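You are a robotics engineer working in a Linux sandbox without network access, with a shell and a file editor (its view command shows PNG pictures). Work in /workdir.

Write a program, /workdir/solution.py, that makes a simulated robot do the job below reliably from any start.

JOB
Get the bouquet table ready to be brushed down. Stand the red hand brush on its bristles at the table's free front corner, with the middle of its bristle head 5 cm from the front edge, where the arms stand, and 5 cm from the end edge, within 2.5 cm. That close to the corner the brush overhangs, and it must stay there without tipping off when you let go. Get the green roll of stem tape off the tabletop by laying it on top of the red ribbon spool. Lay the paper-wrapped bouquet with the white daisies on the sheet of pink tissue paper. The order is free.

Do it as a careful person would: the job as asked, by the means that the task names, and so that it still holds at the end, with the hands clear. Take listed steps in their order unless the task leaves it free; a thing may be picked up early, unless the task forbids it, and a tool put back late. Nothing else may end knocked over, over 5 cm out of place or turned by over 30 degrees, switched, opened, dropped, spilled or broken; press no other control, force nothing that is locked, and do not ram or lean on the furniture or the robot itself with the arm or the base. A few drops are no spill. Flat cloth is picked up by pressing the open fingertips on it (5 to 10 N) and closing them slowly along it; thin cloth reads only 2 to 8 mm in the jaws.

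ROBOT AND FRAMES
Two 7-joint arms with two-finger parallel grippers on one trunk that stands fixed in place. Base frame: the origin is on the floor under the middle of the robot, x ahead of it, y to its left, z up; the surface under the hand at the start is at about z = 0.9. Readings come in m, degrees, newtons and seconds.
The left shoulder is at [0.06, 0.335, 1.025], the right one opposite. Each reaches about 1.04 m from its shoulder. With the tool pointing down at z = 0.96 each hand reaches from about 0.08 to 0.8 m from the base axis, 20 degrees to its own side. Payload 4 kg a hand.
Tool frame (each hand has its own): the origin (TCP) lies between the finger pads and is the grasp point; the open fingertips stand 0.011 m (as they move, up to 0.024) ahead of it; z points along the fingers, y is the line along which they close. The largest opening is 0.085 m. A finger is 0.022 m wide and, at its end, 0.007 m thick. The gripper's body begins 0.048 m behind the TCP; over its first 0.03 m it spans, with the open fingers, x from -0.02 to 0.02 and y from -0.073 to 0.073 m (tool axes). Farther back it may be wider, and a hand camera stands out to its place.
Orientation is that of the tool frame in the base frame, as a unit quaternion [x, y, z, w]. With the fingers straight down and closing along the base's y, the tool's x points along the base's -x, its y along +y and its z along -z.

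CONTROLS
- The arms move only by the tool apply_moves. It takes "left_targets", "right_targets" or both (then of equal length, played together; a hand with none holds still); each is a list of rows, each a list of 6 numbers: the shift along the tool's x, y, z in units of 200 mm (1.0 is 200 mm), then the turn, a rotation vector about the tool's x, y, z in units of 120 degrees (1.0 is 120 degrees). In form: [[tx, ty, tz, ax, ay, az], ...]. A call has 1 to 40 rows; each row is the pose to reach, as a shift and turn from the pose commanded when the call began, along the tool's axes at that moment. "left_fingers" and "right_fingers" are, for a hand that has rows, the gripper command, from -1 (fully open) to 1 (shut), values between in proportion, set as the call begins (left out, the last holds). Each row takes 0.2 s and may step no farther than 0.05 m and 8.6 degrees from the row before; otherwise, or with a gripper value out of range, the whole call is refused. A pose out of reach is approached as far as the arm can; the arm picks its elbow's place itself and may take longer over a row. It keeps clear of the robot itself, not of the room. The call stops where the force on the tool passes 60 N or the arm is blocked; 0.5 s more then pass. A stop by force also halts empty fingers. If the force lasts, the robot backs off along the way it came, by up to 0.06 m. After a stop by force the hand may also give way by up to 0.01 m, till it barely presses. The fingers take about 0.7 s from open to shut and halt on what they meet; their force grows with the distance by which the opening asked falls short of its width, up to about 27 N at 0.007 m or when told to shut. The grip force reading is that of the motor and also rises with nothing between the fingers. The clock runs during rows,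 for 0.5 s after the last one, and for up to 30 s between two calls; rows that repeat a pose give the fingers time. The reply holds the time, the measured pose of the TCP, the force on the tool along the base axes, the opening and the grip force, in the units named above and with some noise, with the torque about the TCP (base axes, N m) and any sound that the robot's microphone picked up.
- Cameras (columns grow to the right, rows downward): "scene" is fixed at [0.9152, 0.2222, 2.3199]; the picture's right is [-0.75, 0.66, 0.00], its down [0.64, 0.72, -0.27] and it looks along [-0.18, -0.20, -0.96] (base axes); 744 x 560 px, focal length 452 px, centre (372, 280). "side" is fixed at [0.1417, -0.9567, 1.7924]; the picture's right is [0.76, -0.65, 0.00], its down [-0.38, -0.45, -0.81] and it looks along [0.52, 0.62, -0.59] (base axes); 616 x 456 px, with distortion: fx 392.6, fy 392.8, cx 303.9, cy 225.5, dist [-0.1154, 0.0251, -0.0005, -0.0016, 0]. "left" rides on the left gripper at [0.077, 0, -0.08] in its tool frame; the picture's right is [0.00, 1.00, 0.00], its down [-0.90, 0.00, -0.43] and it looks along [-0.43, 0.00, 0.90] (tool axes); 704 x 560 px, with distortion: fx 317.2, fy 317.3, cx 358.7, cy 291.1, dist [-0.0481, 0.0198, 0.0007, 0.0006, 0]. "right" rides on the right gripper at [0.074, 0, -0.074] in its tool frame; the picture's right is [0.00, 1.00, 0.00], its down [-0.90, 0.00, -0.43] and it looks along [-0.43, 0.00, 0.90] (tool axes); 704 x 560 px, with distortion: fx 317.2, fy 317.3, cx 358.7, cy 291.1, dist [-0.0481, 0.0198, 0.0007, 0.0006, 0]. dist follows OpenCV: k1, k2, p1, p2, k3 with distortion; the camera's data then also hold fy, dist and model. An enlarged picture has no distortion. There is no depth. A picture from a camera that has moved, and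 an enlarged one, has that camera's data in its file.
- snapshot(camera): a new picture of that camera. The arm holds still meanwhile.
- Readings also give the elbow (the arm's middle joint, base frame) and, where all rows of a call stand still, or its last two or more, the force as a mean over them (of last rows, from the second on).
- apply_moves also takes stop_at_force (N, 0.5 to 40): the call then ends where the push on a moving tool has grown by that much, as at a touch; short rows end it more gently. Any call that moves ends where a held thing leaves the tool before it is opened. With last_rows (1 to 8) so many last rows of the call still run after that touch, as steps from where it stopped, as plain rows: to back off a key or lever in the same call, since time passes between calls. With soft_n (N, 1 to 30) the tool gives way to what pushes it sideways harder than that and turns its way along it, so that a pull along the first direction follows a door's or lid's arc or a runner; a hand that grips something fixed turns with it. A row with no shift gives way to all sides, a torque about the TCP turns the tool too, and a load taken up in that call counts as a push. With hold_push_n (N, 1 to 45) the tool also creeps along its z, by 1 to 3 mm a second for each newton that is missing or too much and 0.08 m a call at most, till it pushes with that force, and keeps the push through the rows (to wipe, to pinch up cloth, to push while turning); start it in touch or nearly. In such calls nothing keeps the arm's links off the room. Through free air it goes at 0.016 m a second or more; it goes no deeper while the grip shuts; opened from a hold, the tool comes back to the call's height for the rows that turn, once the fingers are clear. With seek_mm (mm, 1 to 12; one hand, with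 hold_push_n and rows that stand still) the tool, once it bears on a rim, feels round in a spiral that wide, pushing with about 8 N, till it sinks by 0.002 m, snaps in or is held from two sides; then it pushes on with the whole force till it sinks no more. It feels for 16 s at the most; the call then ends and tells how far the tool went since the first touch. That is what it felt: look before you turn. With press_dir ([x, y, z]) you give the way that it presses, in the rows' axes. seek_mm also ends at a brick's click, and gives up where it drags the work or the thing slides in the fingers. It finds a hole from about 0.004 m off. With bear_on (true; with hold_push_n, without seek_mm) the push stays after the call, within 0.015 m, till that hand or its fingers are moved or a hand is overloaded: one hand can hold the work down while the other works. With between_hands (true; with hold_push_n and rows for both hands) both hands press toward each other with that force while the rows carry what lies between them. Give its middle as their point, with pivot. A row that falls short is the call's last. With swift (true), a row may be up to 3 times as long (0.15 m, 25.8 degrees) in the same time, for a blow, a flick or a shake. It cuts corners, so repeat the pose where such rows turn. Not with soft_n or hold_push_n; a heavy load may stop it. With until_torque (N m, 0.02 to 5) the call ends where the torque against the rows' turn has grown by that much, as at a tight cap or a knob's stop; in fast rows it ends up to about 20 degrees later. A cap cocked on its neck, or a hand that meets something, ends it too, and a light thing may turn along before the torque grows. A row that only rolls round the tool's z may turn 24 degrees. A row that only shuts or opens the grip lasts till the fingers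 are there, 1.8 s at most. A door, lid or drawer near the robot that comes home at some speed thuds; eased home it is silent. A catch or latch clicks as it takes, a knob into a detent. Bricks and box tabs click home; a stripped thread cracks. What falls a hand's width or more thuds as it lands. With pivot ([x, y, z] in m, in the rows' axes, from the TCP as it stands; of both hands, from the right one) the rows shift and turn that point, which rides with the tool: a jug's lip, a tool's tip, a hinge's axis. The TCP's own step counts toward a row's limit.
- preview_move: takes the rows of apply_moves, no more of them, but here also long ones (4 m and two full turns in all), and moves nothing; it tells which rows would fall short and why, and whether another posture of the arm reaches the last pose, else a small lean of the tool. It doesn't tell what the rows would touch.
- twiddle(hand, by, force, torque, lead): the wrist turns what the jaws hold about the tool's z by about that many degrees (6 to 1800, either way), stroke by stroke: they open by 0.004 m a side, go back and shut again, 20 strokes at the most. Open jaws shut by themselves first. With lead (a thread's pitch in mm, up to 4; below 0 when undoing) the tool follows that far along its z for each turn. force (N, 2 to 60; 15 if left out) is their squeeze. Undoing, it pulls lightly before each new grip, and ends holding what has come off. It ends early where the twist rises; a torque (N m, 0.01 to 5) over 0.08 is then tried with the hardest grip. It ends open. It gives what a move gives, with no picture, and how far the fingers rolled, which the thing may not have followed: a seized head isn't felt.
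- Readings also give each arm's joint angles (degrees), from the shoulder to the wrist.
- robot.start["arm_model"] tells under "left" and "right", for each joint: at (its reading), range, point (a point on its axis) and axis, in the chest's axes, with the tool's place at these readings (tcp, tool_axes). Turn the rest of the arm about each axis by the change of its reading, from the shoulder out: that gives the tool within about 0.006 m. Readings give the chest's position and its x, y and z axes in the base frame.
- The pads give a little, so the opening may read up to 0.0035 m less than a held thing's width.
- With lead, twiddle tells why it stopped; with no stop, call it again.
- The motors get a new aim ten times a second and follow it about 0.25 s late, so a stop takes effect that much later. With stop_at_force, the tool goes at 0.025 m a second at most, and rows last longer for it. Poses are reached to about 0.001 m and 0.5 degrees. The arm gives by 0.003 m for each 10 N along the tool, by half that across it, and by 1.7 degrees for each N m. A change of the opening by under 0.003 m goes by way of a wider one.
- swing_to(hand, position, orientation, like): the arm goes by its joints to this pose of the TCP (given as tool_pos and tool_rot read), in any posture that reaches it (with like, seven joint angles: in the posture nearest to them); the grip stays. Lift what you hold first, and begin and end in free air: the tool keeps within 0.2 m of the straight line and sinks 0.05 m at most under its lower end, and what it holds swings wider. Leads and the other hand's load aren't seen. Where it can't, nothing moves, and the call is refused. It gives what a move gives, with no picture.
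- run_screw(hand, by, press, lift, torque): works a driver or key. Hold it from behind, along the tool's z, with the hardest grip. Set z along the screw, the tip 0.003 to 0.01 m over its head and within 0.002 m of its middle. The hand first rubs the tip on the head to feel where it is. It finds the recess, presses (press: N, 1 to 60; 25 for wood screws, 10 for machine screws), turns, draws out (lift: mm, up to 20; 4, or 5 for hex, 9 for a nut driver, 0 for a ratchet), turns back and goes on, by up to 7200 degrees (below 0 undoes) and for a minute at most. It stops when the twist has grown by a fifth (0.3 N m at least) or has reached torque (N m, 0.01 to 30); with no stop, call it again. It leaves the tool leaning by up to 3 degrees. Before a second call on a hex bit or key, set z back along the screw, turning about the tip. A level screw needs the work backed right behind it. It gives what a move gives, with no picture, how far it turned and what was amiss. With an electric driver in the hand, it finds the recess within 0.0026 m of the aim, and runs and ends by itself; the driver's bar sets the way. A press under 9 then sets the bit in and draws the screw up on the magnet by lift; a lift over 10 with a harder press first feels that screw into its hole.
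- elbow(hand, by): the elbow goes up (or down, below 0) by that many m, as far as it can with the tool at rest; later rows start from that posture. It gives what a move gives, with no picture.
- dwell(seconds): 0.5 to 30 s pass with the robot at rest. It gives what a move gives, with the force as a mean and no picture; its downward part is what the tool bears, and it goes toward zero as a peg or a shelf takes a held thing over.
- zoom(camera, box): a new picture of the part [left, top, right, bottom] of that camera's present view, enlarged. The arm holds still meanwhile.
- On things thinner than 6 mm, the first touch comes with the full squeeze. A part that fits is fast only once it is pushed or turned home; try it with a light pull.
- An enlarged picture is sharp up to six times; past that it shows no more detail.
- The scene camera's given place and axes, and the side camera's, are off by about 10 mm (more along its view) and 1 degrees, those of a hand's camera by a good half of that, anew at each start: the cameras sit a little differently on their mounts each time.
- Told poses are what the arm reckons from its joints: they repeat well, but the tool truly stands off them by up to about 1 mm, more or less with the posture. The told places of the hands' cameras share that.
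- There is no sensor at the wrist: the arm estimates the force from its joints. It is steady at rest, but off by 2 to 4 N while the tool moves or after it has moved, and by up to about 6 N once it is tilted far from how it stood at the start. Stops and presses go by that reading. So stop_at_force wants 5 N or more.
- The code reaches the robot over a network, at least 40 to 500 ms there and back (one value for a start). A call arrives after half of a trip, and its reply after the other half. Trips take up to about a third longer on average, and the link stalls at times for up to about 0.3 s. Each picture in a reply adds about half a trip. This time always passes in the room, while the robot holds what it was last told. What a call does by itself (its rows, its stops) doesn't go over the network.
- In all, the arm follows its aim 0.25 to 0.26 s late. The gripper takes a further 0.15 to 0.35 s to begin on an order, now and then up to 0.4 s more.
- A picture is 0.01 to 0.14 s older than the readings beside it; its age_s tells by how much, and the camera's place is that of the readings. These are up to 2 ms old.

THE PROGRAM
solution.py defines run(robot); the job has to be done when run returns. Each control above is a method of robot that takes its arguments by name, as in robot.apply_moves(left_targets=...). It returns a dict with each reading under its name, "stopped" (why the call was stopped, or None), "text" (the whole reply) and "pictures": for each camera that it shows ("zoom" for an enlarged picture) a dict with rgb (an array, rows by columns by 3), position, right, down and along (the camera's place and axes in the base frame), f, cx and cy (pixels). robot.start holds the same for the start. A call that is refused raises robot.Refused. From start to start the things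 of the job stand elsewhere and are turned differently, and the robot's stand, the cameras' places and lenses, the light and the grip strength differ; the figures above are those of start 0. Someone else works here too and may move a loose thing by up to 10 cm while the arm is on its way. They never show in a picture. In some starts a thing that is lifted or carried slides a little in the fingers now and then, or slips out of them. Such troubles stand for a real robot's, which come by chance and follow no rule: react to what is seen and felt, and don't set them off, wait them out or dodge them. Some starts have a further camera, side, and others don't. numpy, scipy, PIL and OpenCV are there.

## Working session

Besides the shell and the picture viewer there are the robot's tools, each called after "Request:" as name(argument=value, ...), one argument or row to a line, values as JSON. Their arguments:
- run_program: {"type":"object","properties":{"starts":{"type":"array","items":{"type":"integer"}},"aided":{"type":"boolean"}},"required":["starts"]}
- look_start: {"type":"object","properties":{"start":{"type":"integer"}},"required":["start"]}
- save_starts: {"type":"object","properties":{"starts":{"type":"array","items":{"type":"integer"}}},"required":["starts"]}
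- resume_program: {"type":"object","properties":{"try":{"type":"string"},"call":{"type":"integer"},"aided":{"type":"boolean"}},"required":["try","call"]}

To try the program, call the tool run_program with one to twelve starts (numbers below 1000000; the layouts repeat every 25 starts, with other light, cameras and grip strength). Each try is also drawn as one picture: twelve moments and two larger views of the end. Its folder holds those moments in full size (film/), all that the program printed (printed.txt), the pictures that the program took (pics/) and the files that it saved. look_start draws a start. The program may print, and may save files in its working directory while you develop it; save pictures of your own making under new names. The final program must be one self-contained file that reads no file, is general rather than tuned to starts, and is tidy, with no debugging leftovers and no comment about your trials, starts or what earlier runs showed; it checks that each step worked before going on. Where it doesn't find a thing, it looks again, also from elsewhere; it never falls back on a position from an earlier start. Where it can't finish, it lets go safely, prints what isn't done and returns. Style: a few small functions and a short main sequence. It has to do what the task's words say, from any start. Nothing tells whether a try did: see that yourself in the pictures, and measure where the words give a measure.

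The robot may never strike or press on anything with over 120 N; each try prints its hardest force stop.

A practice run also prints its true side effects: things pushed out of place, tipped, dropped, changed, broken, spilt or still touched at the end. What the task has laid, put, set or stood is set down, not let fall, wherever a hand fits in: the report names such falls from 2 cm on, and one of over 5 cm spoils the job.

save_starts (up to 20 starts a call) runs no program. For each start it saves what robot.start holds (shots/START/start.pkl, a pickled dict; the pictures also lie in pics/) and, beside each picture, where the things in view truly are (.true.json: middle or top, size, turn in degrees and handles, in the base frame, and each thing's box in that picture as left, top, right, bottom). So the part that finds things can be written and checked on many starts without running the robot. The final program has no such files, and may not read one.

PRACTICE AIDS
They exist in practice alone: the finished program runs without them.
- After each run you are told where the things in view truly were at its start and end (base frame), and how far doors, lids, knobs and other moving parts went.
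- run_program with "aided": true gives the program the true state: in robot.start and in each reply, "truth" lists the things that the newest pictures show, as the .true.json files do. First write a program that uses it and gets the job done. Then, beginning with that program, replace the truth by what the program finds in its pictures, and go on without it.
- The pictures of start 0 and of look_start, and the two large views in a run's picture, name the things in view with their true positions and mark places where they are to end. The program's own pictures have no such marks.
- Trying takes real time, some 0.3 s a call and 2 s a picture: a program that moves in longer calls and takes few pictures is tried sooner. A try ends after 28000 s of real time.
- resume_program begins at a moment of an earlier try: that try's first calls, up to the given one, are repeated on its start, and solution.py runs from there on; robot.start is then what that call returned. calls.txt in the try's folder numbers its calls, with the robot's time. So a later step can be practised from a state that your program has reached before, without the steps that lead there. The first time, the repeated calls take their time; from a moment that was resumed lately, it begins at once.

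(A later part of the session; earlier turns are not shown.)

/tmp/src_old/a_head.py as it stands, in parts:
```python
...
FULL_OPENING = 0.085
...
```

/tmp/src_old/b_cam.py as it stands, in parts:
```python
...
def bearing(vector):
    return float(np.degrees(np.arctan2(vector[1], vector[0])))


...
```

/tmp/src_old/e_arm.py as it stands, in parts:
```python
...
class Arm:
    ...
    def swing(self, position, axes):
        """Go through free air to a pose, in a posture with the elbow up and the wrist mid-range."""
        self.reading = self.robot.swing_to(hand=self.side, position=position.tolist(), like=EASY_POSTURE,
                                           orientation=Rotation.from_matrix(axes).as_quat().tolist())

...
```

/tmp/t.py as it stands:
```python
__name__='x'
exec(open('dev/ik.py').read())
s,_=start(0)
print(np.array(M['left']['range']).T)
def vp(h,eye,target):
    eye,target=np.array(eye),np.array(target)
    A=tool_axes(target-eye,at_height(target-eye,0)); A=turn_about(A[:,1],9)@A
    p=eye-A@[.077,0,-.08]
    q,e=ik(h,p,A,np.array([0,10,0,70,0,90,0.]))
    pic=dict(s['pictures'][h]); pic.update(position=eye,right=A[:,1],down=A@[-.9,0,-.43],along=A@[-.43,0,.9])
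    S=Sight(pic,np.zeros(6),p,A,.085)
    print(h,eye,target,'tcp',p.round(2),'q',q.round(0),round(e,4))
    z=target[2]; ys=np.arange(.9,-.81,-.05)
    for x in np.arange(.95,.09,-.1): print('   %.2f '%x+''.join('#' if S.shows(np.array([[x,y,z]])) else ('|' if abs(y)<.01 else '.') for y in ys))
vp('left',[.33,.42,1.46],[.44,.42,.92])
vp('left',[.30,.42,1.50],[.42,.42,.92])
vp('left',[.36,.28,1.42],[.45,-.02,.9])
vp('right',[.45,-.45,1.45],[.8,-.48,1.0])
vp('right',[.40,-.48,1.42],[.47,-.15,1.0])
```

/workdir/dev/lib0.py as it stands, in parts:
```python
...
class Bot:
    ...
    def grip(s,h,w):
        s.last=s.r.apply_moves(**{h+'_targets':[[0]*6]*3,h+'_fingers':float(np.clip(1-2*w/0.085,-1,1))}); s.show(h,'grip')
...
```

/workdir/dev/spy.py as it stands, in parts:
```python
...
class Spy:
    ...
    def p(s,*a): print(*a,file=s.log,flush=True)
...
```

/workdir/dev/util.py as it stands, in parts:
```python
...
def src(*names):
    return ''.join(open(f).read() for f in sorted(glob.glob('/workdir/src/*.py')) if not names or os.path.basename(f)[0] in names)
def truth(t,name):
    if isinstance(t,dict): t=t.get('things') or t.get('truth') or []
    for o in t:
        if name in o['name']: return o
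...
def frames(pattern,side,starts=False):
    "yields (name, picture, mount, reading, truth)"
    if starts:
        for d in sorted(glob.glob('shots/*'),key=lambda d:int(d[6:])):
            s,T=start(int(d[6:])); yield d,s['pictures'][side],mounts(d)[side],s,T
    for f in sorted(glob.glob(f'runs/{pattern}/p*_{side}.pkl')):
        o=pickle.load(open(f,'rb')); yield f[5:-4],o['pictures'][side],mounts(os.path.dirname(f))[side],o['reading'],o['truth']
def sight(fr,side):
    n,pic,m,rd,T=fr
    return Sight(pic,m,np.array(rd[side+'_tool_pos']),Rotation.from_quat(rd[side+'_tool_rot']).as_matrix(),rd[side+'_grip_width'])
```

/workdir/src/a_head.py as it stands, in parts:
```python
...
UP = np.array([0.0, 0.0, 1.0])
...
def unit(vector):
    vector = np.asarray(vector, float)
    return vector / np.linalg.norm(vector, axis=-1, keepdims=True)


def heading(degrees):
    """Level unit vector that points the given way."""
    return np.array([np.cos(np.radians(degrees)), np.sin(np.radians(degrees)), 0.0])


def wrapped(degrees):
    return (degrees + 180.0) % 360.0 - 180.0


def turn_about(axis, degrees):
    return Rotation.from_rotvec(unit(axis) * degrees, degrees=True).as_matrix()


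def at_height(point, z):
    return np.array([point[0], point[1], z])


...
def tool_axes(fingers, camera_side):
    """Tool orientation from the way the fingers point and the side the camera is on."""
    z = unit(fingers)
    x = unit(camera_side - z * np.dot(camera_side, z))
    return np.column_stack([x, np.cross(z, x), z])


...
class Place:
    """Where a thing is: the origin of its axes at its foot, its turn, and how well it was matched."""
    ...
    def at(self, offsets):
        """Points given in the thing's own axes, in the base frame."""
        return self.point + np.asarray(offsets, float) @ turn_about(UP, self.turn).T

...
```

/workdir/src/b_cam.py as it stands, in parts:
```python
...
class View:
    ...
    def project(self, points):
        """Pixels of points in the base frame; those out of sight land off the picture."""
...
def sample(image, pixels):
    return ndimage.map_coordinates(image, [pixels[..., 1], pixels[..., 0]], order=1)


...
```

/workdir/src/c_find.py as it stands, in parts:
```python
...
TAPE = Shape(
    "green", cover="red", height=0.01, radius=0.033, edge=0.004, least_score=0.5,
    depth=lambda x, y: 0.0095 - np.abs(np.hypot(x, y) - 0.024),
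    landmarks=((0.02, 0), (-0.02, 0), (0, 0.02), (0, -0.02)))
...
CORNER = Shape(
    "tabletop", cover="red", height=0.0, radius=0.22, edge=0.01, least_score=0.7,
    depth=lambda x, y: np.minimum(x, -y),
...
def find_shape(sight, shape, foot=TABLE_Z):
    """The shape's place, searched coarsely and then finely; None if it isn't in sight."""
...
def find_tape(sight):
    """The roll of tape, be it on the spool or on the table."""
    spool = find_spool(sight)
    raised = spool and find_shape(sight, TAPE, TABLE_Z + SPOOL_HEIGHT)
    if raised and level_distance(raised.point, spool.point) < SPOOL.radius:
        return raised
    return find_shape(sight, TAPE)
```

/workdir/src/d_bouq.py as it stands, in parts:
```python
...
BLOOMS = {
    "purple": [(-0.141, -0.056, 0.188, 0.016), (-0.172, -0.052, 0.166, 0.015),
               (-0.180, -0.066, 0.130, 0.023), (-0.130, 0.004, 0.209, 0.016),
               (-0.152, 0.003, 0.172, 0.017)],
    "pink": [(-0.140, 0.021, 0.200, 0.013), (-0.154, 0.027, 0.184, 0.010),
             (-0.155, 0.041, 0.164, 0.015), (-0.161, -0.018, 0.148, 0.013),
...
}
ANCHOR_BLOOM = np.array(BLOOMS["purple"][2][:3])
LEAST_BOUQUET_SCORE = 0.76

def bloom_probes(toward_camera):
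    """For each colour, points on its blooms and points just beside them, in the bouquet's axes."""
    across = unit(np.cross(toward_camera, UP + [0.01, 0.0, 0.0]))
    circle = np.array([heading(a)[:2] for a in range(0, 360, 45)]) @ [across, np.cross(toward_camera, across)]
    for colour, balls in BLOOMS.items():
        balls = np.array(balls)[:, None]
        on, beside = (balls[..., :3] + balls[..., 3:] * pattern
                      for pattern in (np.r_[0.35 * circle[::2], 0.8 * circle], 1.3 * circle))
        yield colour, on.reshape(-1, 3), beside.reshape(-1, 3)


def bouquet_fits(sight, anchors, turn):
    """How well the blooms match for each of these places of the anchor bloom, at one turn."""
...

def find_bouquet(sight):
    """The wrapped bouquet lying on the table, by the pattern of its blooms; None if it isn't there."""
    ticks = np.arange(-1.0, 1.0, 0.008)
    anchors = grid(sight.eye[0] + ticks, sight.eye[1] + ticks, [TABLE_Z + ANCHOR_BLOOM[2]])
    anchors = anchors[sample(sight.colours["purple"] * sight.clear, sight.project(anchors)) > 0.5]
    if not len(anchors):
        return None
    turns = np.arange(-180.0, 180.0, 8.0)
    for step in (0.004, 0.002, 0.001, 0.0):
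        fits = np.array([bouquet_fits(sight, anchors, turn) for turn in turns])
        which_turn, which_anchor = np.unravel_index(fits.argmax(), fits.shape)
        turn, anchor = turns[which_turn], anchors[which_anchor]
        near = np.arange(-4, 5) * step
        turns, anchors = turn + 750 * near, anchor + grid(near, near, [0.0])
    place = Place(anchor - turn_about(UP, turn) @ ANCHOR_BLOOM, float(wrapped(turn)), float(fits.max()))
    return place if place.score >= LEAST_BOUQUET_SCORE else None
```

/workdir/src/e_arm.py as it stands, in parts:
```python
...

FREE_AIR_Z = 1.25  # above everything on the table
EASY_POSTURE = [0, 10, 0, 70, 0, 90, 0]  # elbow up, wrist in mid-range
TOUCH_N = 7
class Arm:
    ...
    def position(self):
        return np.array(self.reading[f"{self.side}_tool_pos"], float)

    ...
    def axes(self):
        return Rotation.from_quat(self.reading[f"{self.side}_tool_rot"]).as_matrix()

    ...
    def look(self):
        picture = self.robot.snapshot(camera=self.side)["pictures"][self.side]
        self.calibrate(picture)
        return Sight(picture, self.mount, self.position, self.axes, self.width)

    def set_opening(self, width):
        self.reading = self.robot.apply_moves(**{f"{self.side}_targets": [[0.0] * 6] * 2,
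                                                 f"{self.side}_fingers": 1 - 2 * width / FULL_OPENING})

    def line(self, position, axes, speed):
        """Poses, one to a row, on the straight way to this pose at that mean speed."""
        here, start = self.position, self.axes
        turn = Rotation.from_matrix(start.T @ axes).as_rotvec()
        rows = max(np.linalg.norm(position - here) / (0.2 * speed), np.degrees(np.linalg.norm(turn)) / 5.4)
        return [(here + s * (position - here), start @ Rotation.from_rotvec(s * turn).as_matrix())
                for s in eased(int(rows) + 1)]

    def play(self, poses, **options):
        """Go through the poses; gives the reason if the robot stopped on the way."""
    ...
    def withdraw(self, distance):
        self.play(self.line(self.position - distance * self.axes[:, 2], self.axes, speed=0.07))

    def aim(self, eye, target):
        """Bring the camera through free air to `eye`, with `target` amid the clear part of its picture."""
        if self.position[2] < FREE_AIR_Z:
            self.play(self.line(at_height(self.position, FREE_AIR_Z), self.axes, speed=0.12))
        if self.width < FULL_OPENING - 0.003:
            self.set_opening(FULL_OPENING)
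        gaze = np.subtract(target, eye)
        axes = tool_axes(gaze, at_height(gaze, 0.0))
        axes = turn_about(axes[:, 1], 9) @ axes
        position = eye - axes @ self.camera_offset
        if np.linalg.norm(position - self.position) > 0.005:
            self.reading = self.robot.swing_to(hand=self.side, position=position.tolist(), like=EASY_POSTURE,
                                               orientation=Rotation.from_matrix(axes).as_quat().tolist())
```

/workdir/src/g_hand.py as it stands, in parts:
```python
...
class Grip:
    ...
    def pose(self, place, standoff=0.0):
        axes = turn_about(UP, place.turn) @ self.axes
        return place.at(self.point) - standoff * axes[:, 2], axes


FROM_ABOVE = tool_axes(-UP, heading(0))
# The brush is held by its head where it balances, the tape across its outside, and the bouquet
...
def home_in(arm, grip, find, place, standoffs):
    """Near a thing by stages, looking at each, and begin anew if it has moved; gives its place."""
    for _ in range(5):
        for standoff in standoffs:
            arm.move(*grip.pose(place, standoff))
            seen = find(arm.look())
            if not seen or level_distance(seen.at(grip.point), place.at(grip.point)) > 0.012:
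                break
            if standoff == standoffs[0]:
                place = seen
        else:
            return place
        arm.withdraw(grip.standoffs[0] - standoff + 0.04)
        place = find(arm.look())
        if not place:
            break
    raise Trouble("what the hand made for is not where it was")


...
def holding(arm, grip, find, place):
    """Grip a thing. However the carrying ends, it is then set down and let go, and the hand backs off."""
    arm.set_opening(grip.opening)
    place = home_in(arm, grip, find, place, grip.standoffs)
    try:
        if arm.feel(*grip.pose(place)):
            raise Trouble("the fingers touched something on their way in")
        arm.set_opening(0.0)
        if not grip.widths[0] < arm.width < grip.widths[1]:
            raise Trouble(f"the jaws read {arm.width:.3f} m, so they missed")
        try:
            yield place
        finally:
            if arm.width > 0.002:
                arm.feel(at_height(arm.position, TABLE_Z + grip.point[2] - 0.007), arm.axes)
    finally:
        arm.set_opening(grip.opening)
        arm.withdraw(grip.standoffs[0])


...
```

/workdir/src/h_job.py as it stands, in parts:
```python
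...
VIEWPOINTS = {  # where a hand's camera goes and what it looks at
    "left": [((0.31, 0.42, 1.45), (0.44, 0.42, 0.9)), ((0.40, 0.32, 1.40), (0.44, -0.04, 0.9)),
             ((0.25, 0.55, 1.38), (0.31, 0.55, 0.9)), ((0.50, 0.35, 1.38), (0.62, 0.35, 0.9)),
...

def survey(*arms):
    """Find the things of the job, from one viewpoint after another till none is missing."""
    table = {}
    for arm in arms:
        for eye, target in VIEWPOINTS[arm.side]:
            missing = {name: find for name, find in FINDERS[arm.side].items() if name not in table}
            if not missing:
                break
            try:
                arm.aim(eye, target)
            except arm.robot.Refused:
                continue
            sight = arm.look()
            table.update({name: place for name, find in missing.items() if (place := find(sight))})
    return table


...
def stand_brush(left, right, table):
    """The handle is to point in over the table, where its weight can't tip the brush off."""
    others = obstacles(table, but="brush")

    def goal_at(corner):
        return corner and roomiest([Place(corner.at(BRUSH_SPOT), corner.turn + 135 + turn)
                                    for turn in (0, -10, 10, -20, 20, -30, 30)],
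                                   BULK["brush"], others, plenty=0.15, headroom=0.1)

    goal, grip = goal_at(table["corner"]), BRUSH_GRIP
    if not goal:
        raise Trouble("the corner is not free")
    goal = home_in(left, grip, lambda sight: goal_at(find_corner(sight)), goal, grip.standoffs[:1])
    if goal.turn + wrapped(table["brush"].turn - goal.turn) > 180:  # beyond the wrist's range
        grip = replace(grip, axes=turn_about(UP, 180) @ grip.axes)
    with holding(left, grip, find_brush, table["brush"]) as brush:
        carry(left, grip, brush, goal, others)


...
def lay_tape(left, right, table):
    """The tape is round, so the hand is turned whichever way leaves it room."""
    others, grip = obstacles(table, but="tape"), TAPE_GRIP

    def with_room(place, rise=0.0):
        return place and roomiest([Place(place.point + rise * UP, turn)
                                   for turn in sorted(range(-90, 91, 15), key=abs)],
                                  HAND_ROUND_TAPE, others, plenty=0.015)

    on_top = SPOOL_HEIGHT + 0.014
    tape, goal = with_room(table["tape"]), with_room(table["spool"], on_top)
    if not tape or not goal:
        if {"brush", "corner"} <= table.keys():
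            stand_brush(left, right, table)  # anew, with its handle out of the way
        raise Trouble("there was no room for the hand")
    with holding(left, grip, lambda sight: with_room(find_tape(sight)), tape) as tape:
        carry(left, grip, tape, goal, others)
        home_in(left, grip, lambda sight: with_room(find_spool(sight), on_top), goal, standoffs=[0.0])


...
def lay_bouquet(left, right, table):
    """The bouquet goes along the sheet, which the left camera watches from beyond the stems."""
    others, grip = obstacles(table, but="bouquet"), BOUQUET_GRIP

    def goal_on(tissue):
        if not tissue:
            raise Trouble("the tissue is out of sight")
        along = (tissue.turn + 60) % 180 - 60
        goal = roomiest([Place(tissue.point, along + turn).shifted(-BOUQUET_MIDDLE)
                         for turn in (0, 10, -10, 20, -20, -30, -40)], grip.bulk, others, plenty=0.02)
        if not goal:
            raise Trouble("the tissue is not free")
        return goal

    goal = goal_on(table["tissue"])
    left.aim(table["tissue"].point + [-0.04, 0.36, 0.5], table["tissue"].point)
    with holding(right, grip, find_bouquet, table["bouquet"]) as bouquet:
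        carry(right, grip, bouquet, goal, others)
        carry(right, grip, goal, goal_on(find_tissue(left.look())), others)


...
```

```bash
cd /workdir; head -24 runs/006_start1/log.txt | cut -c1-290; echo; cat runs/006_start7/log.txt | sed 's/  left_mean.*//; s/; the comm.*//; s/ F \[[^]]*\]//' | cut -c1-170 | grep -v snapshot
```

```text
1 apply r 1.9 [0.4569, -0.0491, 1.2323] F [1.1, 0.3, 0.8] w 0.0852 q [33, 29, -6, 33, 3, 117, 143]  right hand out of reach, appro: row 4 (row 4: joint 6 at its end (1 is at the shoulder); short by 0.007 m and 1.0 degrees)
2 swing r 8.9 [0.4555, -0.4513, 1.3398] F [1.8, 1.8, 1.0] w 0.0852 q [-16, -13, 10, 81, -14, 68, 22] 
3 snapshot right
   find bouquet ([0.928, -0.511, 0.9], 0, 1.06)
4 apply l 11.5 [0.3731, 0.2687, 1.2494] F [0.8, -0.5, -0.8] w 0.0852 q [-1, 4, -14, 65, 1, 111, 168] 
5 swing l 19.7 [0.2686, 0.42, 1.3478] F [1.1, 0.9, -0.5] w 0.0852 q [-15, -17, 13, 65, -7, 111, 24] 
6 snapshot left
   find tabletop ([0.252, 0.605, 0.9], 0, 0.97)
   find red ([0.48, 0.454, 0.9], 91, 0.92)
   find white ([0.581, 0.341, 0.9], 0, 0.94)
   find green ([0.365, 0.23, 0.94], 0, 0.88)
   find green ([0.37, 0.214, 0.9], 0, 0.91)
   find white ([0.581, 0.341, 0.9], 0, 0.94)
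   find tissue None
7 swing l 28.5 [0.3995, 0.3193, 1.2892] F [-0.7, 1.0, -1.3] w 0.0852 q [95, -33, 79, 69, -10, 101, 67] 
8 snapshot left
   find tissue ([0.47, -0.04, 0.9], 90, 0.97)
9 apply l 34.7 [0.3402, 0.5441, 1.0986] F [-0.4, 0.6, -0.8] w 0.0852 q [93, -55, 57, 92, 49, 114, 170] 
10 snapshot left
   find tabletop ([0.261, 0.605, 0.9], 0, 0.93)
11 apply l 36.7 [0.3393, 0.544, 1.139] F [0.5, -1.5, -0.7] w 0.0852 q [92, -50, 57, 85, 47, 118, 174] 
12 snapshot left
   find tabletop ([0.262, 0.607, 0.9], 0, 0.95)
13 apply l 38.8 [0.3386, 0.5412, 1.1349] F [0.5, -0.6, 0.3] w 0.0852 q [93, -51, 56, 86, 47, 118, 175]  left hand out of reach, approa: row 3 (row 3: joint 6, 7 at its end (1 is at the shoulder); short by 0.005 m and 8.0 degrees)

1 apply r 1.8 [0.4577, 0.0329, 1.1926] w 0.0852 q [42, 38, 1, 24, 0, 117, 138]  right hand out of reach, appro: row 3 (row 3: joint 6 at its end (1 is at the shoulder); s
2 swing r 8.4 [0.4561, -0.4503, 1.3403] w 0.0852 q [-16, -13, 10, 82, -14, 68, 21] 
   find bouquet ([0.828, -0.506, 0.9], 0, 1.07)
4 apply l 11.2 [0.4152, 0.4599, 1.249] w 0.0852 q [-6, 12, 20, 55, -4, 113, -155] 
5 swing l 21.0 [0.2694, 0.4192, 1.3475] w 0.0852 q [-13, -17, 14, 66, -6, 111, 23] 
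   find tabletop None
   find red ([0.39, 0.45, 0.9], 90, 0.94)
   find white ([0.487, 0.533, 0.9], 0, 0.92)
   find green ([0.316, 0.309, 0.94], 0, 0.87)
   find green ([0.316, 0.301, 0.9], 0, 0.95)
   find white ([0.487, 0.533, 0.9], 0, 0.92)
   find tissue None
7 swing l 29.8 [0.3998, 0.3188, 1.2898] w 0.0852 q [95, -33, 79, 69, -10, 101, 68] 
   find tabletop None
   find tissue ([0.37, -0.05, 0.9], 90, 0.99)
9 swing l 35.8 [0.198, 0.55, 1.2826] w 0.0852 q [5, -19, 47, 73, 3, 108, 44] 
   find tabletop ([0.16, 0.606, 0.9], 0, 0.98)
11 apply l 42.7 [0.2402, 0.5331, 1.0991] w 0.0852 q [-33, -6, 14, 102, 2, 84, -99] 
   find tabletop ([0.159, 0.604, 0.9], 0, 0.9)
13 apply l 44.9 [0.2402, 0.5331, 1.0994] w 0.0603 q [-33, -6, 14, 102, 2, 84, -99]
14 apply l 47.7 [0.3906, 0.4119, 1.1004] w 0.0603 q [-16, 4, -2, 92, 0, 84, -76] 
   find red ([0.389, 0.45, 0.9], 90, 0.96)
16 apply l 51.0 [0.3894, 0.4122, 1.0152] w 0.0603 q [-16, 7, -2, 105, 0, 68, -76] 
   find red ([0.39, 0.45, 0.9], 90, 0.95)
18 apply l 56.8 [0.3898, 0.4118, 0.9698] w 0.0603 q [-16, 10, -2, 111, 0, 60, -76] 
19 apply l 58.6 [0.3899, 0.4118, 0.9699] w 0.036 q [-16, 10, -2, 111, 0, 60, -76]
20 apply l 60.3 [0.3885, 0.4125, 0.9956] w 0.036 q [-15, 8, -1, 108, 0, 64, -76] 
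      > hand brush [0.389, 0.39, 0.964] 90.0 0 0.924
21 apply l 64.7 [0.2413, 0.5325, 0.995] w 0.036 q [-32, -2, 16, 118, 1, 64, -98] 
      > hand brush [0.26, 0.519, 0.963] 145.0 1 0.923
22 apply l 67.4 [0.2414, 0.5321, 0.9705] w 0.036 q [-32, 0, 17, 122, 0, 58, -97] stopped in row 10 (left hand): the force on the tool changed by as much as was asked
      > hand brush [0.26, 0.519, 0.939] 145.0 1 0.899
23 apply l 69.0 [0.2414, 0.5322, 0.9706] w 0.0603 q [-32, 0, 17, 121, 0, 58, -97]
      > hand brush [0.26, 0.519, 0.939] 145.0 0 0.9
24 apply l 71.6 [0.2411, 0.5326, 1.1008] w 0.0603 q [-30, -6, 16, 102, 2, 84, -99] 
   find bouquet ([0.828, -0.506, 0.9], 0, 1.07)
26 apply l 74.3 [0.2407, 0.5329, 1.2494] w 0.0603 q [-30, -3, 16, 72, 1, 111, -98] 
27 apply l 75.7 [0.2407, 0.533, 1.2496] w 0.0852 q [-30, -3, 16, 72, 1, 112, -98]
28 swing l 82.7 [0.2695, 0.4193, 1.3475] w 0.0852 q [-13, -16, 14, 65, -6, 111, 24] 
   find tabletop None
   find red None
   find white ([0.487, 0.535, 0.9], 0, 0.92)
   find green ([0.315, 0.311, 0.94], 0, 0.86)
   find green ([0.316, 0.303, 0.9], 0, 0.95)
   find white ([0.487, 0.535, 0.9], 0, 0.92)
   find tissue None
30 swing l 91.0 [0.3998, 0.318, 1.2895] w 0.0852 q [95, -33, 79, 69, -10, 101, 68] 
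   find tabletop None
   find red None
   find tissue ([0.371, -0.05, 0.9], 90, 0.99)
32 swing l 98.3 [0.1987, 0.5495, 1.2822] w 0.0852 q [4, -19, 47, 73, 3, 108, 44] 
   find tabletop ([0.161, 0.607, 0.9], 0, 0.94)
   find red ([0.209, 0.556, 0.9], 145, 0.89)
34 apply l 101.4 [0.1988, 0.5495, 1.2823] w 0.0852 q [4, -19, 47, 73, 3, 108, 44]
35 apply l 105.3 [0.3166, 0.3019, 1.0213] w 0.0852 q [5, -5, -1, 116, 0, 69, -6] 
   find white None
   find green ([0.316, 0.302, 0.9], 0, 0.98)
37 apply l 106.8 [0.3153, 0.3025, 0.9503] w 0.0852 q [5, 1, -1, 126, 0, 54, -5] 
   find white None
   find green ([0.315, 0.302, 0.9], 0, 0.96)
39 apply l 110.0 [0.3155, 0.3028, 0.9202] w 0.0852 q [5, 4, -1, 129, 0, 47, -6] 
40 apply l 112.1 [0.3156, 0.3027, 0.9204] w 0.0657 q [5, 4, -1, 129, 0, 47, -6]
41 apply l 115.2 [0.3149, 0.3018, 1.0117] w 0.0657 q [5, -4, -1, 118, 0, 67, -6] 
      > stem tape [0.316, 0.302, 0.998] -95.0 0 0.991
42 apply l 120.8 [0.4874, 0.5345, 1.0123] w 0.0657 q [-17, 24, 13, 83, -5, 74, 31] 
      > stem tape [0.488, 0.535, 0.999] -96.0 0 0.992
43 apply l 121.9 [0.4877, 0.5347, 0.9744] w 0.0657 q [-18, 26, 12, 87, -6, 68, 31] 
      > stem tape [0.488, 0.535, 0.961] -96.0 0 0.954
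   find white ([0.485, 0.534, 0.9], 0, 0.76)
45 apply l 124.7 [0.4871, 0.5351, 0.9602] w 0.0657 q [-18, 27, 12, 88, -6, 66, 32] stopped in row 9 (left hand): the force on the tool changed by as much as was asked
      > stem tape [0.488, 0.535, 0.947] -96.0 0 0.94
46 apply l 126.2 [0.4871, 0.5352, 0.9603] w 0.0852 q [-18, 27, 12, 88, -6, 66, 32]
47 apply l 128.4 [0.4876, 0.5351, 1.0604] w 0.0852 q [-18, 23, 13, 76, -5, 82, 30] 
   find bouquet ([0.828, -0.506, 0.9], 0, 1.07)
49 apply l 131.2 [0.4878, 0.5349, 1.2327] w 0.0852 q [-26, 28, 0, 35, 0, 118, 26]  left hand out of reach, approa: row 7 (row 7: joint 6 at its end (1 is at the shoulder)
50 swing l 134.0 [0.269, 0.4198, 1.348] w 0.0852 q [-14, -17, 13, 65, -7, 111, 24] 
   find tabletop None
   find red ([0.205, 0.555, 0.9], 146, 0.82)
   find white ([0.487, 0.535, 0.9], 0, 0.92)
   find green ([0.488, 0.536, 0.94], 0, 0.93)
   find white ([0.487, 0.535, 0.9], 0, 0.92)
   find tissue None
52 swing l 142.4 [0.4001, 0.3182, 1.2899] w 0.0852 q [95, -33, 78, 69, -9, 100, 67] 
   find tabletop None
   find tissue ([0.371, -0.05, 0.9], 90, 0.99)
54 swing l 148.0 [0.1981, 0.5493, 1.283] w 0.0852 q [5, -19, 47, 73, 3, 108, 44] 
   find tabletop ([0.16, 0.606, 0.9], 0, 0.94)
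56 swing l 152.5 [0.3305, 0.3084, 1.2894] w 0.0852 q [75, -31, 66, 79, -15, 100, 69] 
57 apply r 154.2 [0.4563, -0.4502, 1.3402] w 0.0276 q [-16, -13, 10, 82, -14, 68, 21]
58 apply r 158.2 [0.6206, -0.4956, 1.2306] w 0.0276 q [-20, 5, 10, 90, -39, 41, -41] 
   find bouquet ([0.827, -0.514, 0.9], -2, 1.05)
60 apply r 160.3 [0.6755, -0.4973, 1.1897] w 0.0276 q [-17, 12, 9, 90, -40, 32, -42] 
   find bouquet ([0.826, -0.511, 0.9], 0, 0.82)
62 apply r 166.9 [0.7316, -0.4991, 1.1488] w 0.0276 q [-16, 21, 7, 86, -43, 27, -40] 
63 apply r 169.3 [0.7324, -0.4988, 1.1477] w 0.0084 q [-16, 21, 8, 86, -42, 27, -41]
      > aisy bouquet [0.828, -0.509, 1.028] -90.0 1 0.893
64 apply r 171.7 [0.7311, -0.4991, 1.1841] w 0.0084 q [-14, 19, 10, 81, -38, 32, -46] 
      > aisy bouquet [0.828, -0.508, 1.065] -90.0 0 0.932
65 apply r 180.4 [0.3573, -0.1117, 1.1843] w 0.0084 q [-16, 0, -10, 105, -54, 87, 16] 
      > aisy bouquet [0.364, -0.015, 1.065] 3.0 1 0.929
   find tissue ([0.371, -0.05, 0.9], 90, 0.94)
67 apply r 181.9 [0.3592, -0.1098, 1.1836] w 0.0084 q [-16, 0, -10, 105, -54, 86, 16] 
      > aisy bouquet [0.367, -0.014, 1.064] 3.0 1 0.926
68 apply r 182.8 [0.3585, -0.1104, 1.1833] w 0.0084 q [-16, 0, -10, 105, -54, 86, 15] 
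69 apply r 186.0 [0.3593, -0.1115, 1.1499] w 0.0084 q [-16, 1, -10, 110, -54, 82, 21] stopped in row 13 (right hand): the force on the tool changed by as much as was aske
      > aisy bouquet [0.367, -0.014, 1.032] 2.0 1 0.897
70 apply r 187.5 [0.3593, -0.1113, 1.1502] w 0.0276 q [-16, 1, -10, 110, -54, 82, 20]
      > aisy bouquet [0.369, -0.014, 1.031] 2.0 0 0.9
71 apply r 190.3 [0.3584, -0.2246, 1.2325] w 0.0276 q [-26, 2, 1, 93, -50, 107, 20] 
72 apply r 191.2 [0.3579, -0.2239, 1.2507] w 0.0276 q [-25, 2, 1, 90, -50, 109, 18] 
73 apply r 193.1 [0.358, -0.2241, 1.2499] w 0.0852 q [-25, 2, 1, 90, -50, 109, 18]
74 swing r 196.0 [0.456, -0.4508, 1.3407] w 0.0852 q [-19, -13, 8, 81, -16, 68, 23] 
   find bouquet None
REFUSED swing_to it found no way there; nothing moved
76 swing r 201.5 [0.4102, -0.5679, 1.2907] w 0.0852 q [77, -44, 81, 59, 0, 98, 61] 
   find bouquet ([0.374, -0.008, 0.9], 91, 0.93)
78 swing l 207.1 [0.2692, 0.4194, 1.347] w 0.0852 q [-14, -17, 13, 66, -7, 110, 24] 
   find tabletop None
   find red None
   find white ([0.487, 0.535, 0.9], 0, 0.92)
   find green ([0.488, 0.536, 0.94], 0, 0.93)
   find white ([0.487, 0.535, 0.9], 0, 0.92)
   find tissue None
80 swing l 215.3 [0.3992, 0.3182, 1.2895] w 0.0852 q [94, -33, 79, 70, -10, 100, 68] 
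   find tabletop None
   find red None
   find tissue ([0.37, -0.05, 0.9], 90, 0.88)
82 swing l 222.7 [0.1984, 0.5495, 1.2828] w 0.0852 q [4, -19, 47, 73, 3, 108, 44] 
   find tabletop ([0.16, 0.607, 0.9], 0, 0.94)
   find red ([0.208, 0.556, 0.9], 145, 0.89)
```

```bash
cd /workdir && python3 - <<'E'
s=open('/tmp/t.py').read()
s=s[:s.index("vp('left'")].replace('np.arange(.95,.09,-.1)','(.85,.8,.75,.7,.65,.5,.35,.25,.21,.17,.13)')
s+='''vp('left',[.27,.45,1.42],[.37,.45,.9])
vp('left',[.31,.15,1.42],[.44,.15,.9])
vp('right',[.28,-.42,1.40],[.50,-.20,1.0])
vp('right',[.33,-.52,1.38],[.65,-.30,1.0])
'''
open('/tmp/t.py','w').write(s)
E
python3 /tmp/t.py; grep -h -B2 "find bouquet" runs/006_*/log.txt | grep -v snapshot | grep -A1 "apply r" | grep find
```

```text
[[-175. -126. -175.    2. -175. -117. -175.]
 [ 175.  126.  175.  145.  175.  117.  175.]]
left [0.27 0.45 1.42] [0.37 0.45 0.9 ] tcp [0.22 0.45 1.32] q [-60. -17.   2.  72. -19. 114.  52.] 0.0
   0.85 ..................|................
   0.80 ..................|................
   0.75 ..................|................
   0.70 ..................|................
   0.65 ####################...............
   0.50 ####################...............
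   0.35 #####################..............
   0.25 #####################..............
   0.21 #####################..............
   0.17 #####################..............
   0.13 ####..#######..######..............
left [0.31 0.15 1.42] [0.44 0.15 0.9 ] tcp [0.27 0.15 1.32] q [ 62.  -9.  -1.  69.  21. 109. -54.] 0.0
   0.85 ..................|................
   0.80 ..................|................
   0.75 ....######################.........
   0.70 ....#######################........
   0.65 ....#######################........
   0.50 ....#######################........
   0.35 ...########################........
   0.25 ...########################........
   0.21 ...########################........
   0.17 ...#######..#######..######........
   0.13 ...######...#######...#####........
right [ 0.28 -0.42  1.4 ] [ 0.5 -0.2  1. ] tcp [ 0.28 -0.42  1.29] q [102. -64.   2.  87.  45. 116. -20.] 0.0
   0.85 ..............################.....
   0.80 .............##################....
   0.75 ............###################....
   0.70 ...........#####################...
   0.65 ..........######################...
   0.50 .......#########################...
   0.35 .....########################......
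   0.25 .......####################........
   0.21 .........##############..##........
   0.17 ...........############..#.........
   0.13 .............##########............
right [ 0.33 -0.52  1.38] [ 0.65 -0.3   1.  ] tcp [ 0.35 -0.51  1.27] q [101. -74.   3.  87.  60. 117. -13.] 0.0
   0.85 ..################################.
   0.80 ##################################.
   0.75 ###################################
   0.70 ###################################
   0.65 .##################################
   0.50 .......#######################.....
   0.35 .............################......
   0.25 .................#######...........
   0.21 ..................######...........
   0.17 ..................|.###............
   0.13 ..................|................
   find bouquet ([0.926, -0.503, 0.9], 2, 1.11)
   find bouquet None
   find bouquet ([0.925, -0.512, 0.9], 0, 1.09)
   find bouquet ([0.925, -0.505, 0.9], 1, 1.1)
   find bouquet ([0.927, -0.508, 0.9], 4, 0.84)
   find bouquet ([0.976, -0.508, 0.9], 0, 1.1)
   find bouquet ([0.976, -0.513, 0.9], 0, 0.89)
   find bouquet ([0.827, -0.514, 0.9], -2, 1.05)
   find bouquet ([0.826, -0.511, 0.9], 0, 0.82)
   find bouquet ([0.826, -0.509, 0.9], 0, 1.11)
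   find bouquet ([0.824, -0.503, 0.9], 2, 1.06)
```

```bash
cd /workdir && python3 - <<'E'
s=open('/tmp/t.py').read()
s=s[:s.index("vp('left'")].replace('(.85,.8,.75,.7,.65,.5,.35,.25,.21,.17,.13)','(.65,.5,.35,.25)')
s+='''vp('right',[.36,-.40,1.37],[.47,-.10,1.05])
vp('right',[.40,-.42,1.36],[.47,-.10,1.05])
vp('right',[.42,-.45,1.36],[.47,-.10,1.05])
vp('right',[.45,-.52,1.38],[.70,-.25,1.05])
vp('left',[.29,.42,1.42],[.375,.42,.9])
'''
open('/tmp/t.py','w').write(s)
E
python3 /tmp/t.py; cat > /tmp/t2.py <<'E'
exec(open('dev/util.py').read()); exec(src('a','b','c','d'))
LEAST_BOUQUET_SCORE=0
ims=[]
for fr in frames('006_start1','right'):
    z=fr[3]['right_tool_pos'][2]
    if z<1.25 and len(ims)<2:
        s=sight(fr,'right'); t=truth(fr[4],'daisy'); tp=Place(at_height(t['centre'],.9),t['yaw']+90); p=find_bouquet(s)
        print(fr[0],p,tp,bouquet_fits(s,tp.at([ANCHOR_BLOOM]),tp.turn))
        c=s.colours; m=(np.dstack([c['pink'],c['pale'],c['purple']])*200*(0.3+0.7*s.clear[...,None])).astype(np.uint8)
        im=s.rgb.copy()
        for col,on,be in bloom_probes(unit(s.eye-tp.at(ANCHOR_BLOOM))):
            for q in s.project(tp.at(on)):
                for I in(im,m): cv2.circle(I,tuple(int(v) for v in q),3,dict(pink=(255,128,0),pale=(255,255,0),purple=(0,255,255))[col],-1)
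        ims.append(np.vstack([im,m]))
cv2.imwrite('/tmp/o.png',cv2.resize(np.hstack(ims),None,fx=.7,fy=.7,interpolation=cv2.INTER_AREA)[...,::-1])
E
python3 /tmp/t2.py
```

```text
[[-175. -126. -175.    2. -175. -117. -175.]
 [ 175.  126.  175.  145.  175.  117.  175.]]
right [ 0.36 -0.4   1.37] [ 0.47 -0.1   1.05] tcp [ 0.37 -0.38  1.26] q [123. -75.   5.  84.  50. 117.  -4.] 0.0
   0.65 ........####################.......
   0.50 .......###################.........
   0.35 ......####################.........
   0.25 .....##################............
right [ 0.4  -0.42  1.36] [ 0.47 -0.1   1.05] tcp [ 0.4  -0.4   1.25] q [124. -77.  13.  75.  49. 117.  12.] 0.0
   0.65 .......####################........
   0.50 ......#####################........
   0.35 .....#####################.........
   0.25 .....###################...........
right [ 0.42 -0.45  1.36] [ 0.47 -0.1   1.05] tcp [ 0.42 -0.42  1.25] q [-61.  25. -25.  65. -44. 117. 106.] 0.0
   0.65 ....#######################........
   0.50 ...########################........
   0.35 ...########################........
   0.25 ...######################..........
right [ 0.45 -0.52  1.38] [ 0.7  -0.25  1.05] tcp [ 0.47 -0.5   1.27] q [-58.  16.   0.  72. -57. 103.  97.] 0.0
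   0.65 #############################......
   0.50 #############################......
   0.35 ...........##############..........
   0.25 ..................|.####...........
left [0.29 0.42 1.42] [0.375 0.42  0.9  ] tcp [0.24 0.42 1.32] q [-44. -18.   2.  71. -13. 113.  38.] 0.0
   0.65 ####################...............
   0.50 #####################..............
   0.35 #####################..............
   0.25 ######################.............
006_start1/p071_right Place(point=array([ 0.9256, -0.5033,  0.9   ]), turn=1.75, score=1.1079601049423218) Place(point=array([ 0.926, -0.509,  0.9  ]), turn=0.0, score=0.0) [1.0802]
006_start1/p073_right Place(point=array([ 0.8236, -0.295 ,  0.9   ]), turn=66.0, score=0.7416161894798279) Place(point=array([ 0.926, -0.509,  0.9  ]), turn=0.0, score=0.0) [0.5861]
```

View /tmp/o.png

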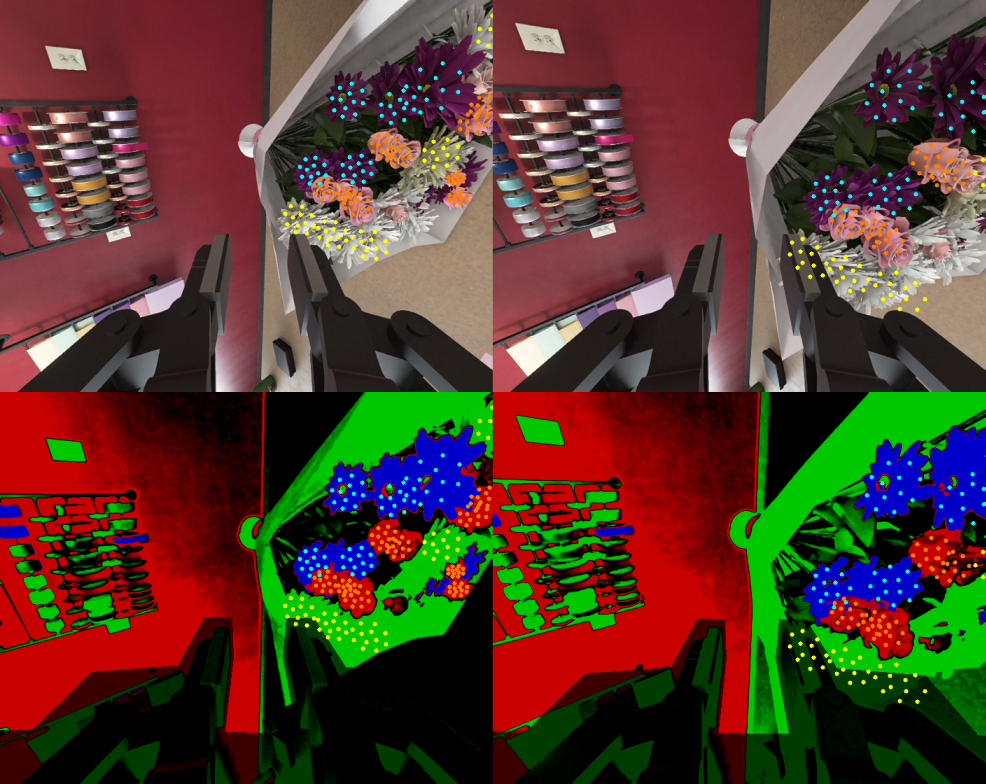

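```bash
cd /workdir && python3 - <<'E'
s=open('src/d_bouq.py').read()
a=s.index('def bloom_probes'); b=s.index('def find_bouquet')
s=s[:a]+'''def bloom_share(sight, anchors, rotation, colours, pattern):
    """For each anchor: the share of the probes in sight, a pattern of them on each bloom, that show its colour."""
    agreeing, in_sight = [], []
    for colour in colours:
        balls = np.array(BLOOMS[colour])[:, None]
        probes = (balls[..., :3] - ANCHOR_BLOOM) @ rotation.T + balls[..., 3:] * pattern
        pixels = sight.project(anchors[:, None] + probes.reshape(-1, 3))
        in_sight.append(sample(sight.clear, pixels))
        agreeing.append(sample(sight.colours[colour], pixels) * in_sight[-1])
    return np.hstack(agreeing).mean(axis=1) / np.maximum(np.hstack(in_sight).mean(axis=1), 0.35)


def bouquet_fits(sight, anchors, turn):
    """How well the blooms match for each of these places of the anchor bloom, at one turn."""
    gaze = unit(anchors.mean(axis=0) - sight.eye)
    across = unit(np.cross(gaze, sight.axes[1]))
    circle = np.array([turn_about(gaze, angle) @ across for angle in range(0, 360, 45)])
    fit = 1.0
    for colours in (["purple"], ["pink", "pale"]):
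        on, beside = (bloom_share(sight, anchors, turn_about(UP, turn), colours, pattern)
                      for pattern in (np.r_[0.35 * circle[::2], 0.8 * circle], 1.3 * circle))
        fit = fit * np.sqrt(np.maximum(on - 0.35 * beside, 0.02))
    return fit


'''+s[b:]
s=s.replace('BLOOMS["purple"][2]','BLOOMS["purple"][1]').replace('0.76','0.55')
open('src/d_bouq.py','w').write(s)
E
cat > dev/tb.py <<'E'
exec(open('dev/util.py').read()); exec(src('a','b','c','d'))
LEAST_BOUQUET_SCORE=0
last=None; seen=None
for fr in frames(sys.argv[1],'right',len(sys.argv)>2):
    n,T=fr[0],fr[4]; key=(n.split('/')[0],tuple(np.round(fr[3]['right_tool_pos'],2)))
    if key==seen: continue
    seen=key; s=sight(fr,'right'); t0=time.time(); t=truth(T,'daisy')
    tp=Place(at_height(t['centre'],.9),t['yaw']+90); p=find_bouquet(s); G=(-0.0954,0.0122,0.2484)
    if t['foot_top_z'][0]>.905: continue
    if n.split('/')[0]!=last: print(); last=n.split('/')[0]; print(last,end=': ')
    e=p and ((p.at(G)-tp.at(G))@turn_about(UP,tp.turn)*1000)[:2]
    print('z%.2f'%key[1][2],'None' if p is None else '%.2f X'%p.score if abs(e).max()>30 else '%.2f %.0f,%.0f,%.0f'%(p.score,*e,wrapped(p.turn-tp.turn)),end=' | ')
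print(time.time()-t0)
E
python3 dev/tb.py '00[56]*' 1
```

```text
shots: z1.15 None | z1.14 0.17 X | z1.14 0.13 X | z1.23 0.15 X | z1.15 None | z1.17 0.18 X | z1.14 None | z1.15 None | z1.15 None | z1.15 0.20 X | z1.14 0.10 X | z1.15 None | z1.19 0.18 X | 
005_start0: z1.34 0.74 -6,-1,-1 | z1.23 0.78 0,-0,-1 | z1.19 0.75 1,-0,-1 | z1.15 0.44 X | z1.15 0.40 X | z1.23 0.77 2,2,1 | z1.37 0.76 -2,3,2 | 
005_start5: z1.34 0.73 2,-3,-1 | z1.23 0.77 1,-3,-1 | z1.19 0.72 2,-3,-2 | z1.15 0.53 X | z1.15 0.54 X | z1.24 0.77 -0,-2,-2 | z1.34 0.77 1,-1,-1 | 
005_start8: z1.34 0.74 3,2,0 | z1.23 0.78 1,-1,0 | z1.19 0.72 1,3,2 | z1.15 0.46 X | z1.15 0.43 X | z1.23 0.78 3,-1,1 | z1.36 0.76 4,0,1 | 
005_start9: z1.35 0.73 1,-6,0 | z1.23 0.76 -1,-3,0 | z1.19 0.68 -1,-3,0 | z1.15 0.46 X | z1.15 0.43 X | z1.24 0.73 3,-4,-1 | z1.37 0.66 2,-9,0 | 
006_start1: z1.34 0.75 2,-2,0 | z1.23 0.78 0,-1,0 | z1.19 0.71 1,2,4 | z1.26 0.78 0,-2,-1 | z1.23 0.78 0,-2,0 | z1.19 0.71 1,-1,0 | z1.34 0.74 -2,-2,4 | 
006_start10: z1.34 0.72 0,-3,0 | z1.23 0.78 -0,-2,-0 | z1.19 0.72 -2,5,6 | z1.34 0.76 0,-1,0 | z1.34 0.76 -0,0,1 | 
006_start7: z1.34 0.74 2,4,0 | z1.23 0.76 3,-1,-0 | z1.19 0.71 2,3,2 | z1.34 None | z1.29 0.64 8,1,-1 | 
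006_start8: z1.34 0.75 3,2,1 | z1.23 0.78 2,-1,-0 | z1.19 0.72 -0,3,2 | z1.34 0.38 X | z1.29 0.71 3,-2,0 | z1.34 0.41 X | z1.29 0.71 2,-2,1 | z1.34 0.41 X | z1.29 0.71 2,-2,1 | z1.34 0.40 X | z1.29 0.70 4,-2,0 | 0.7019152641296387
```

```bash
cd /workdir && python3 - <<'E'
def sub(f,*pairs):
    s=open(f).read()
    for a,b in pairs:
        assert s.count(a)==1,(f,a)
        s=s.replace(a,b)
    open(f,'w').write(s)
open('dev/sub.py','w').write('''def sub(f,*pairs):
    s=open(f).read()
    for a,b in pairs:
        assert s.count(a)==1,(f,a)
        s=s.replace(a,b)
    open(f,'w').write(s)
''')
sub('src/a_head.py',('def wrapped(','''def bearing(vector):
    return float(np.degrees(np.arctan2(vector[1], vector[0])))


def wrapped('''))
s=open('src/e_arm.py').read()
s=s[:s.index('    def aim(')]+'''    def swing(self, position, axes):
        """Go through free air to a pose, ending with the elbow up and the wrist clear of its limits."""
        if np.linalg.norm(position - self.position) < 0.005:
            return
        if self.position[2] < FREE_AIR_Z:
            self.play(self.line(at_height(self.position, FREE_AIR_Z), self.axes, speed=0.12))
        mirror = np.array([1, 1 if self.side == "right" else -1, 1])
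        outward = bearing(mirror * position - RIGHT_SHOULDER)
        posture = [outward, 10, 0, 80, 0, 90, wrapped(bearing(mirror * axes[:, 0]) - outward)]
        self.reading = self.robot.swing_to(hand=self.side, position=position.tolist(), like=posture,
                                           orientation=Rotation.from_matrix(axes).as_quat().tolist())

    def aim(self, eye, target):
        """Bring the camera to `eye`, with `target` amid the clear part of its picture."""
        gaze = np.subtract(target, eye)
        axes = tool_axes(gaze, at_height(gaze, 0.0))
        axes = turn_about(axes[:, 1], 9) @ axes
        self.swing(eye - axes @ self.camera_offset, axes)
        self.set_opening(FULL_OPENING)
'''
open('src/e_arm.py','w').write(s)
sub('src/e_arm.py',('FREE_AIR_Z = 1.25','FREE_AIR_Z = 1.18'),('EASY_POSTURE = [0, 10, 0, 70, 0, 90, 0]  # elbow up, wrist in mid-range','RIGHT_SHOULDER = np.array([0.06, -0.335, 1.025])'),
('''        self.reading = self.robot.apply_moves(**{f"{self.side}_targets": [[0.0] * 6] * 2,
                                                 f"{self.side}_fingers": 1 - 2 * width / FULL_OPENING})''',
'''        if abs(width - self.width) > 0.002:
            self.reading = self.robot.apply_moves(**{f"{self.side}_targets": [[0.0] * 6] * 2,
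                                                     f"{self.side}_fingers": 1 - 2 * width / FULL_OPENING})'''))
sub('src/g_hand.py',('''        arm.withdraw(grip.standoffs[0] - standoff + 0.04)
        place = find(arm.look())
        if not place:
            break
''','''        if not seen or standoff != standoffs[0]:
            arm.withdraw(grip.standoffs[0] - standoff + 0.04)
            seen = find(arm.look())
        if not seen:
            break
        place = seen
'''),('''    arm.set_opening(grip.opening)
    place = home_in''','''    arm.swing(*grip.pose(place, SWING_STANDOFF))
    arm.set_opening(grip.opening)
    place = home_in'''),('FROM_ABOVE = ','SWING_STANDOFF = 0.21\nFROM_ABOVE = '))
s=open('src/h_job.py').read()
a=s.index('    "left": [((0.31'); b=s.index('}\n\n\ndef survey')
s=s[:a]+'''    "left": [((0.29, 0.42, 1.41), (0.37, 0.42, 0.9)), ((0.31, 0.15, 1.42), (0.44, 0.15, 0.9)),
             ((0.25, 0.55, 1.38), (0.31, 0.55, 0.9)), ((0.50, 0.35, 1.38), (0.62, 0.35, 0.9)),
             ((0.30, 0.05, 1.38), (0.37, 0.05, 0.9))],
    "right": [((0.45, -0.45, 1.45), (0.80, -0.48, 1.0)), ((0.40, -0.56, 1.38), (0.62, -0.30, 1.0)),
              ((0.42, -0.43, 1.35), (0.52, -0.08, 1.0)), ((0.60, -0.48, 1.40), (0.90, -0.50, 1.0))],
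'''+s[b:]
open('src/h_job.py','w').write(s)
sub('src/h_job.py',('''    goal = home_in(left, grip, lambda sight: goal_at''','''    left.swing(*grip.pose(goal, SWING_STANDOFF))
    goal = home_in(left, grip, lambda sight: goal_at'''),
('with_room(find_tape(sight))','with_room(find_shape(sight, TAPE, table["tape"].point[2]))'),
('''    left.aim(table["tissue"].point + [-0.04, 0.36, 0.5], table["tissue"].point)''','''    beyond = table["tissue"].point + [0.0, 0.26, 0.0]
    left.aim(beyond + [-0.1, 0.0, 0.51], beyond)'''))
sub('src/c_find.py',('edge=0.01, least_score=0.7,','edge=0.01, least_score=0.8,'))
E
dev/build.sh src/*.py dev/spy.py
cat > dev/lg.sh <<'E'
#!/bin/bash
# usage: lg.sh RUN [from to]
sed 's/  left_mean.*//; s/; the comm.*//; s/stopped in row \([0-9]*\) ([a-z ]*): /STOP \1 /; s/the force on the tool changed.*/touch/; s/, /,/g; s/apply //' /workdir/runs/$1/log.txt | awk -v a=${2:-0} -v b=${3:-9999} '/^[0-9]/{n=$1} n>=a&&n<=b' | grep -v snapshot | cut -c1-190
E
chmod +x dev/lg.sh
cat > dev/judge.py <<'E'
"final errors of aided runs from their last saved truth"
exec(open('dev/util.py').read()); exec(src('a'))
for d in sorted(glob.glob('runs/'+sys.argv[1]),key=lambda d:(d.split('_')[0],int(d.split('start')[1]))):
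    T=pickle.load(open(sorted(glob.glob(d+'/p*.pkl'))[-1],'rb'))['truth']; C=lambda k:np.array(truth(T,k)['centre'])
    b=truth(T,'brush'); L=open(d+'/log.txt').read()
    print(d[5:],'brush',((C('brush')+.063*heading(b['yaw'])-C('table')-[-.375,.862,0])[:2]*1000).round(),b['yaw'],b['tilt'],'tape',((C('stem tape')-C('spool'))*1000).round(),'bq',((C('daisy')-C('tissue'))*1000).round(),truth(T,'daisy')['yaw'],'refused',L.count('REFUSED'),'reach',L.count('out of reach'),'left',L.count('held thing left'),'touch',L.count('force on the tool'))
E
```

```text
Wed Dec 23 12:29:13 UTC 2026
```

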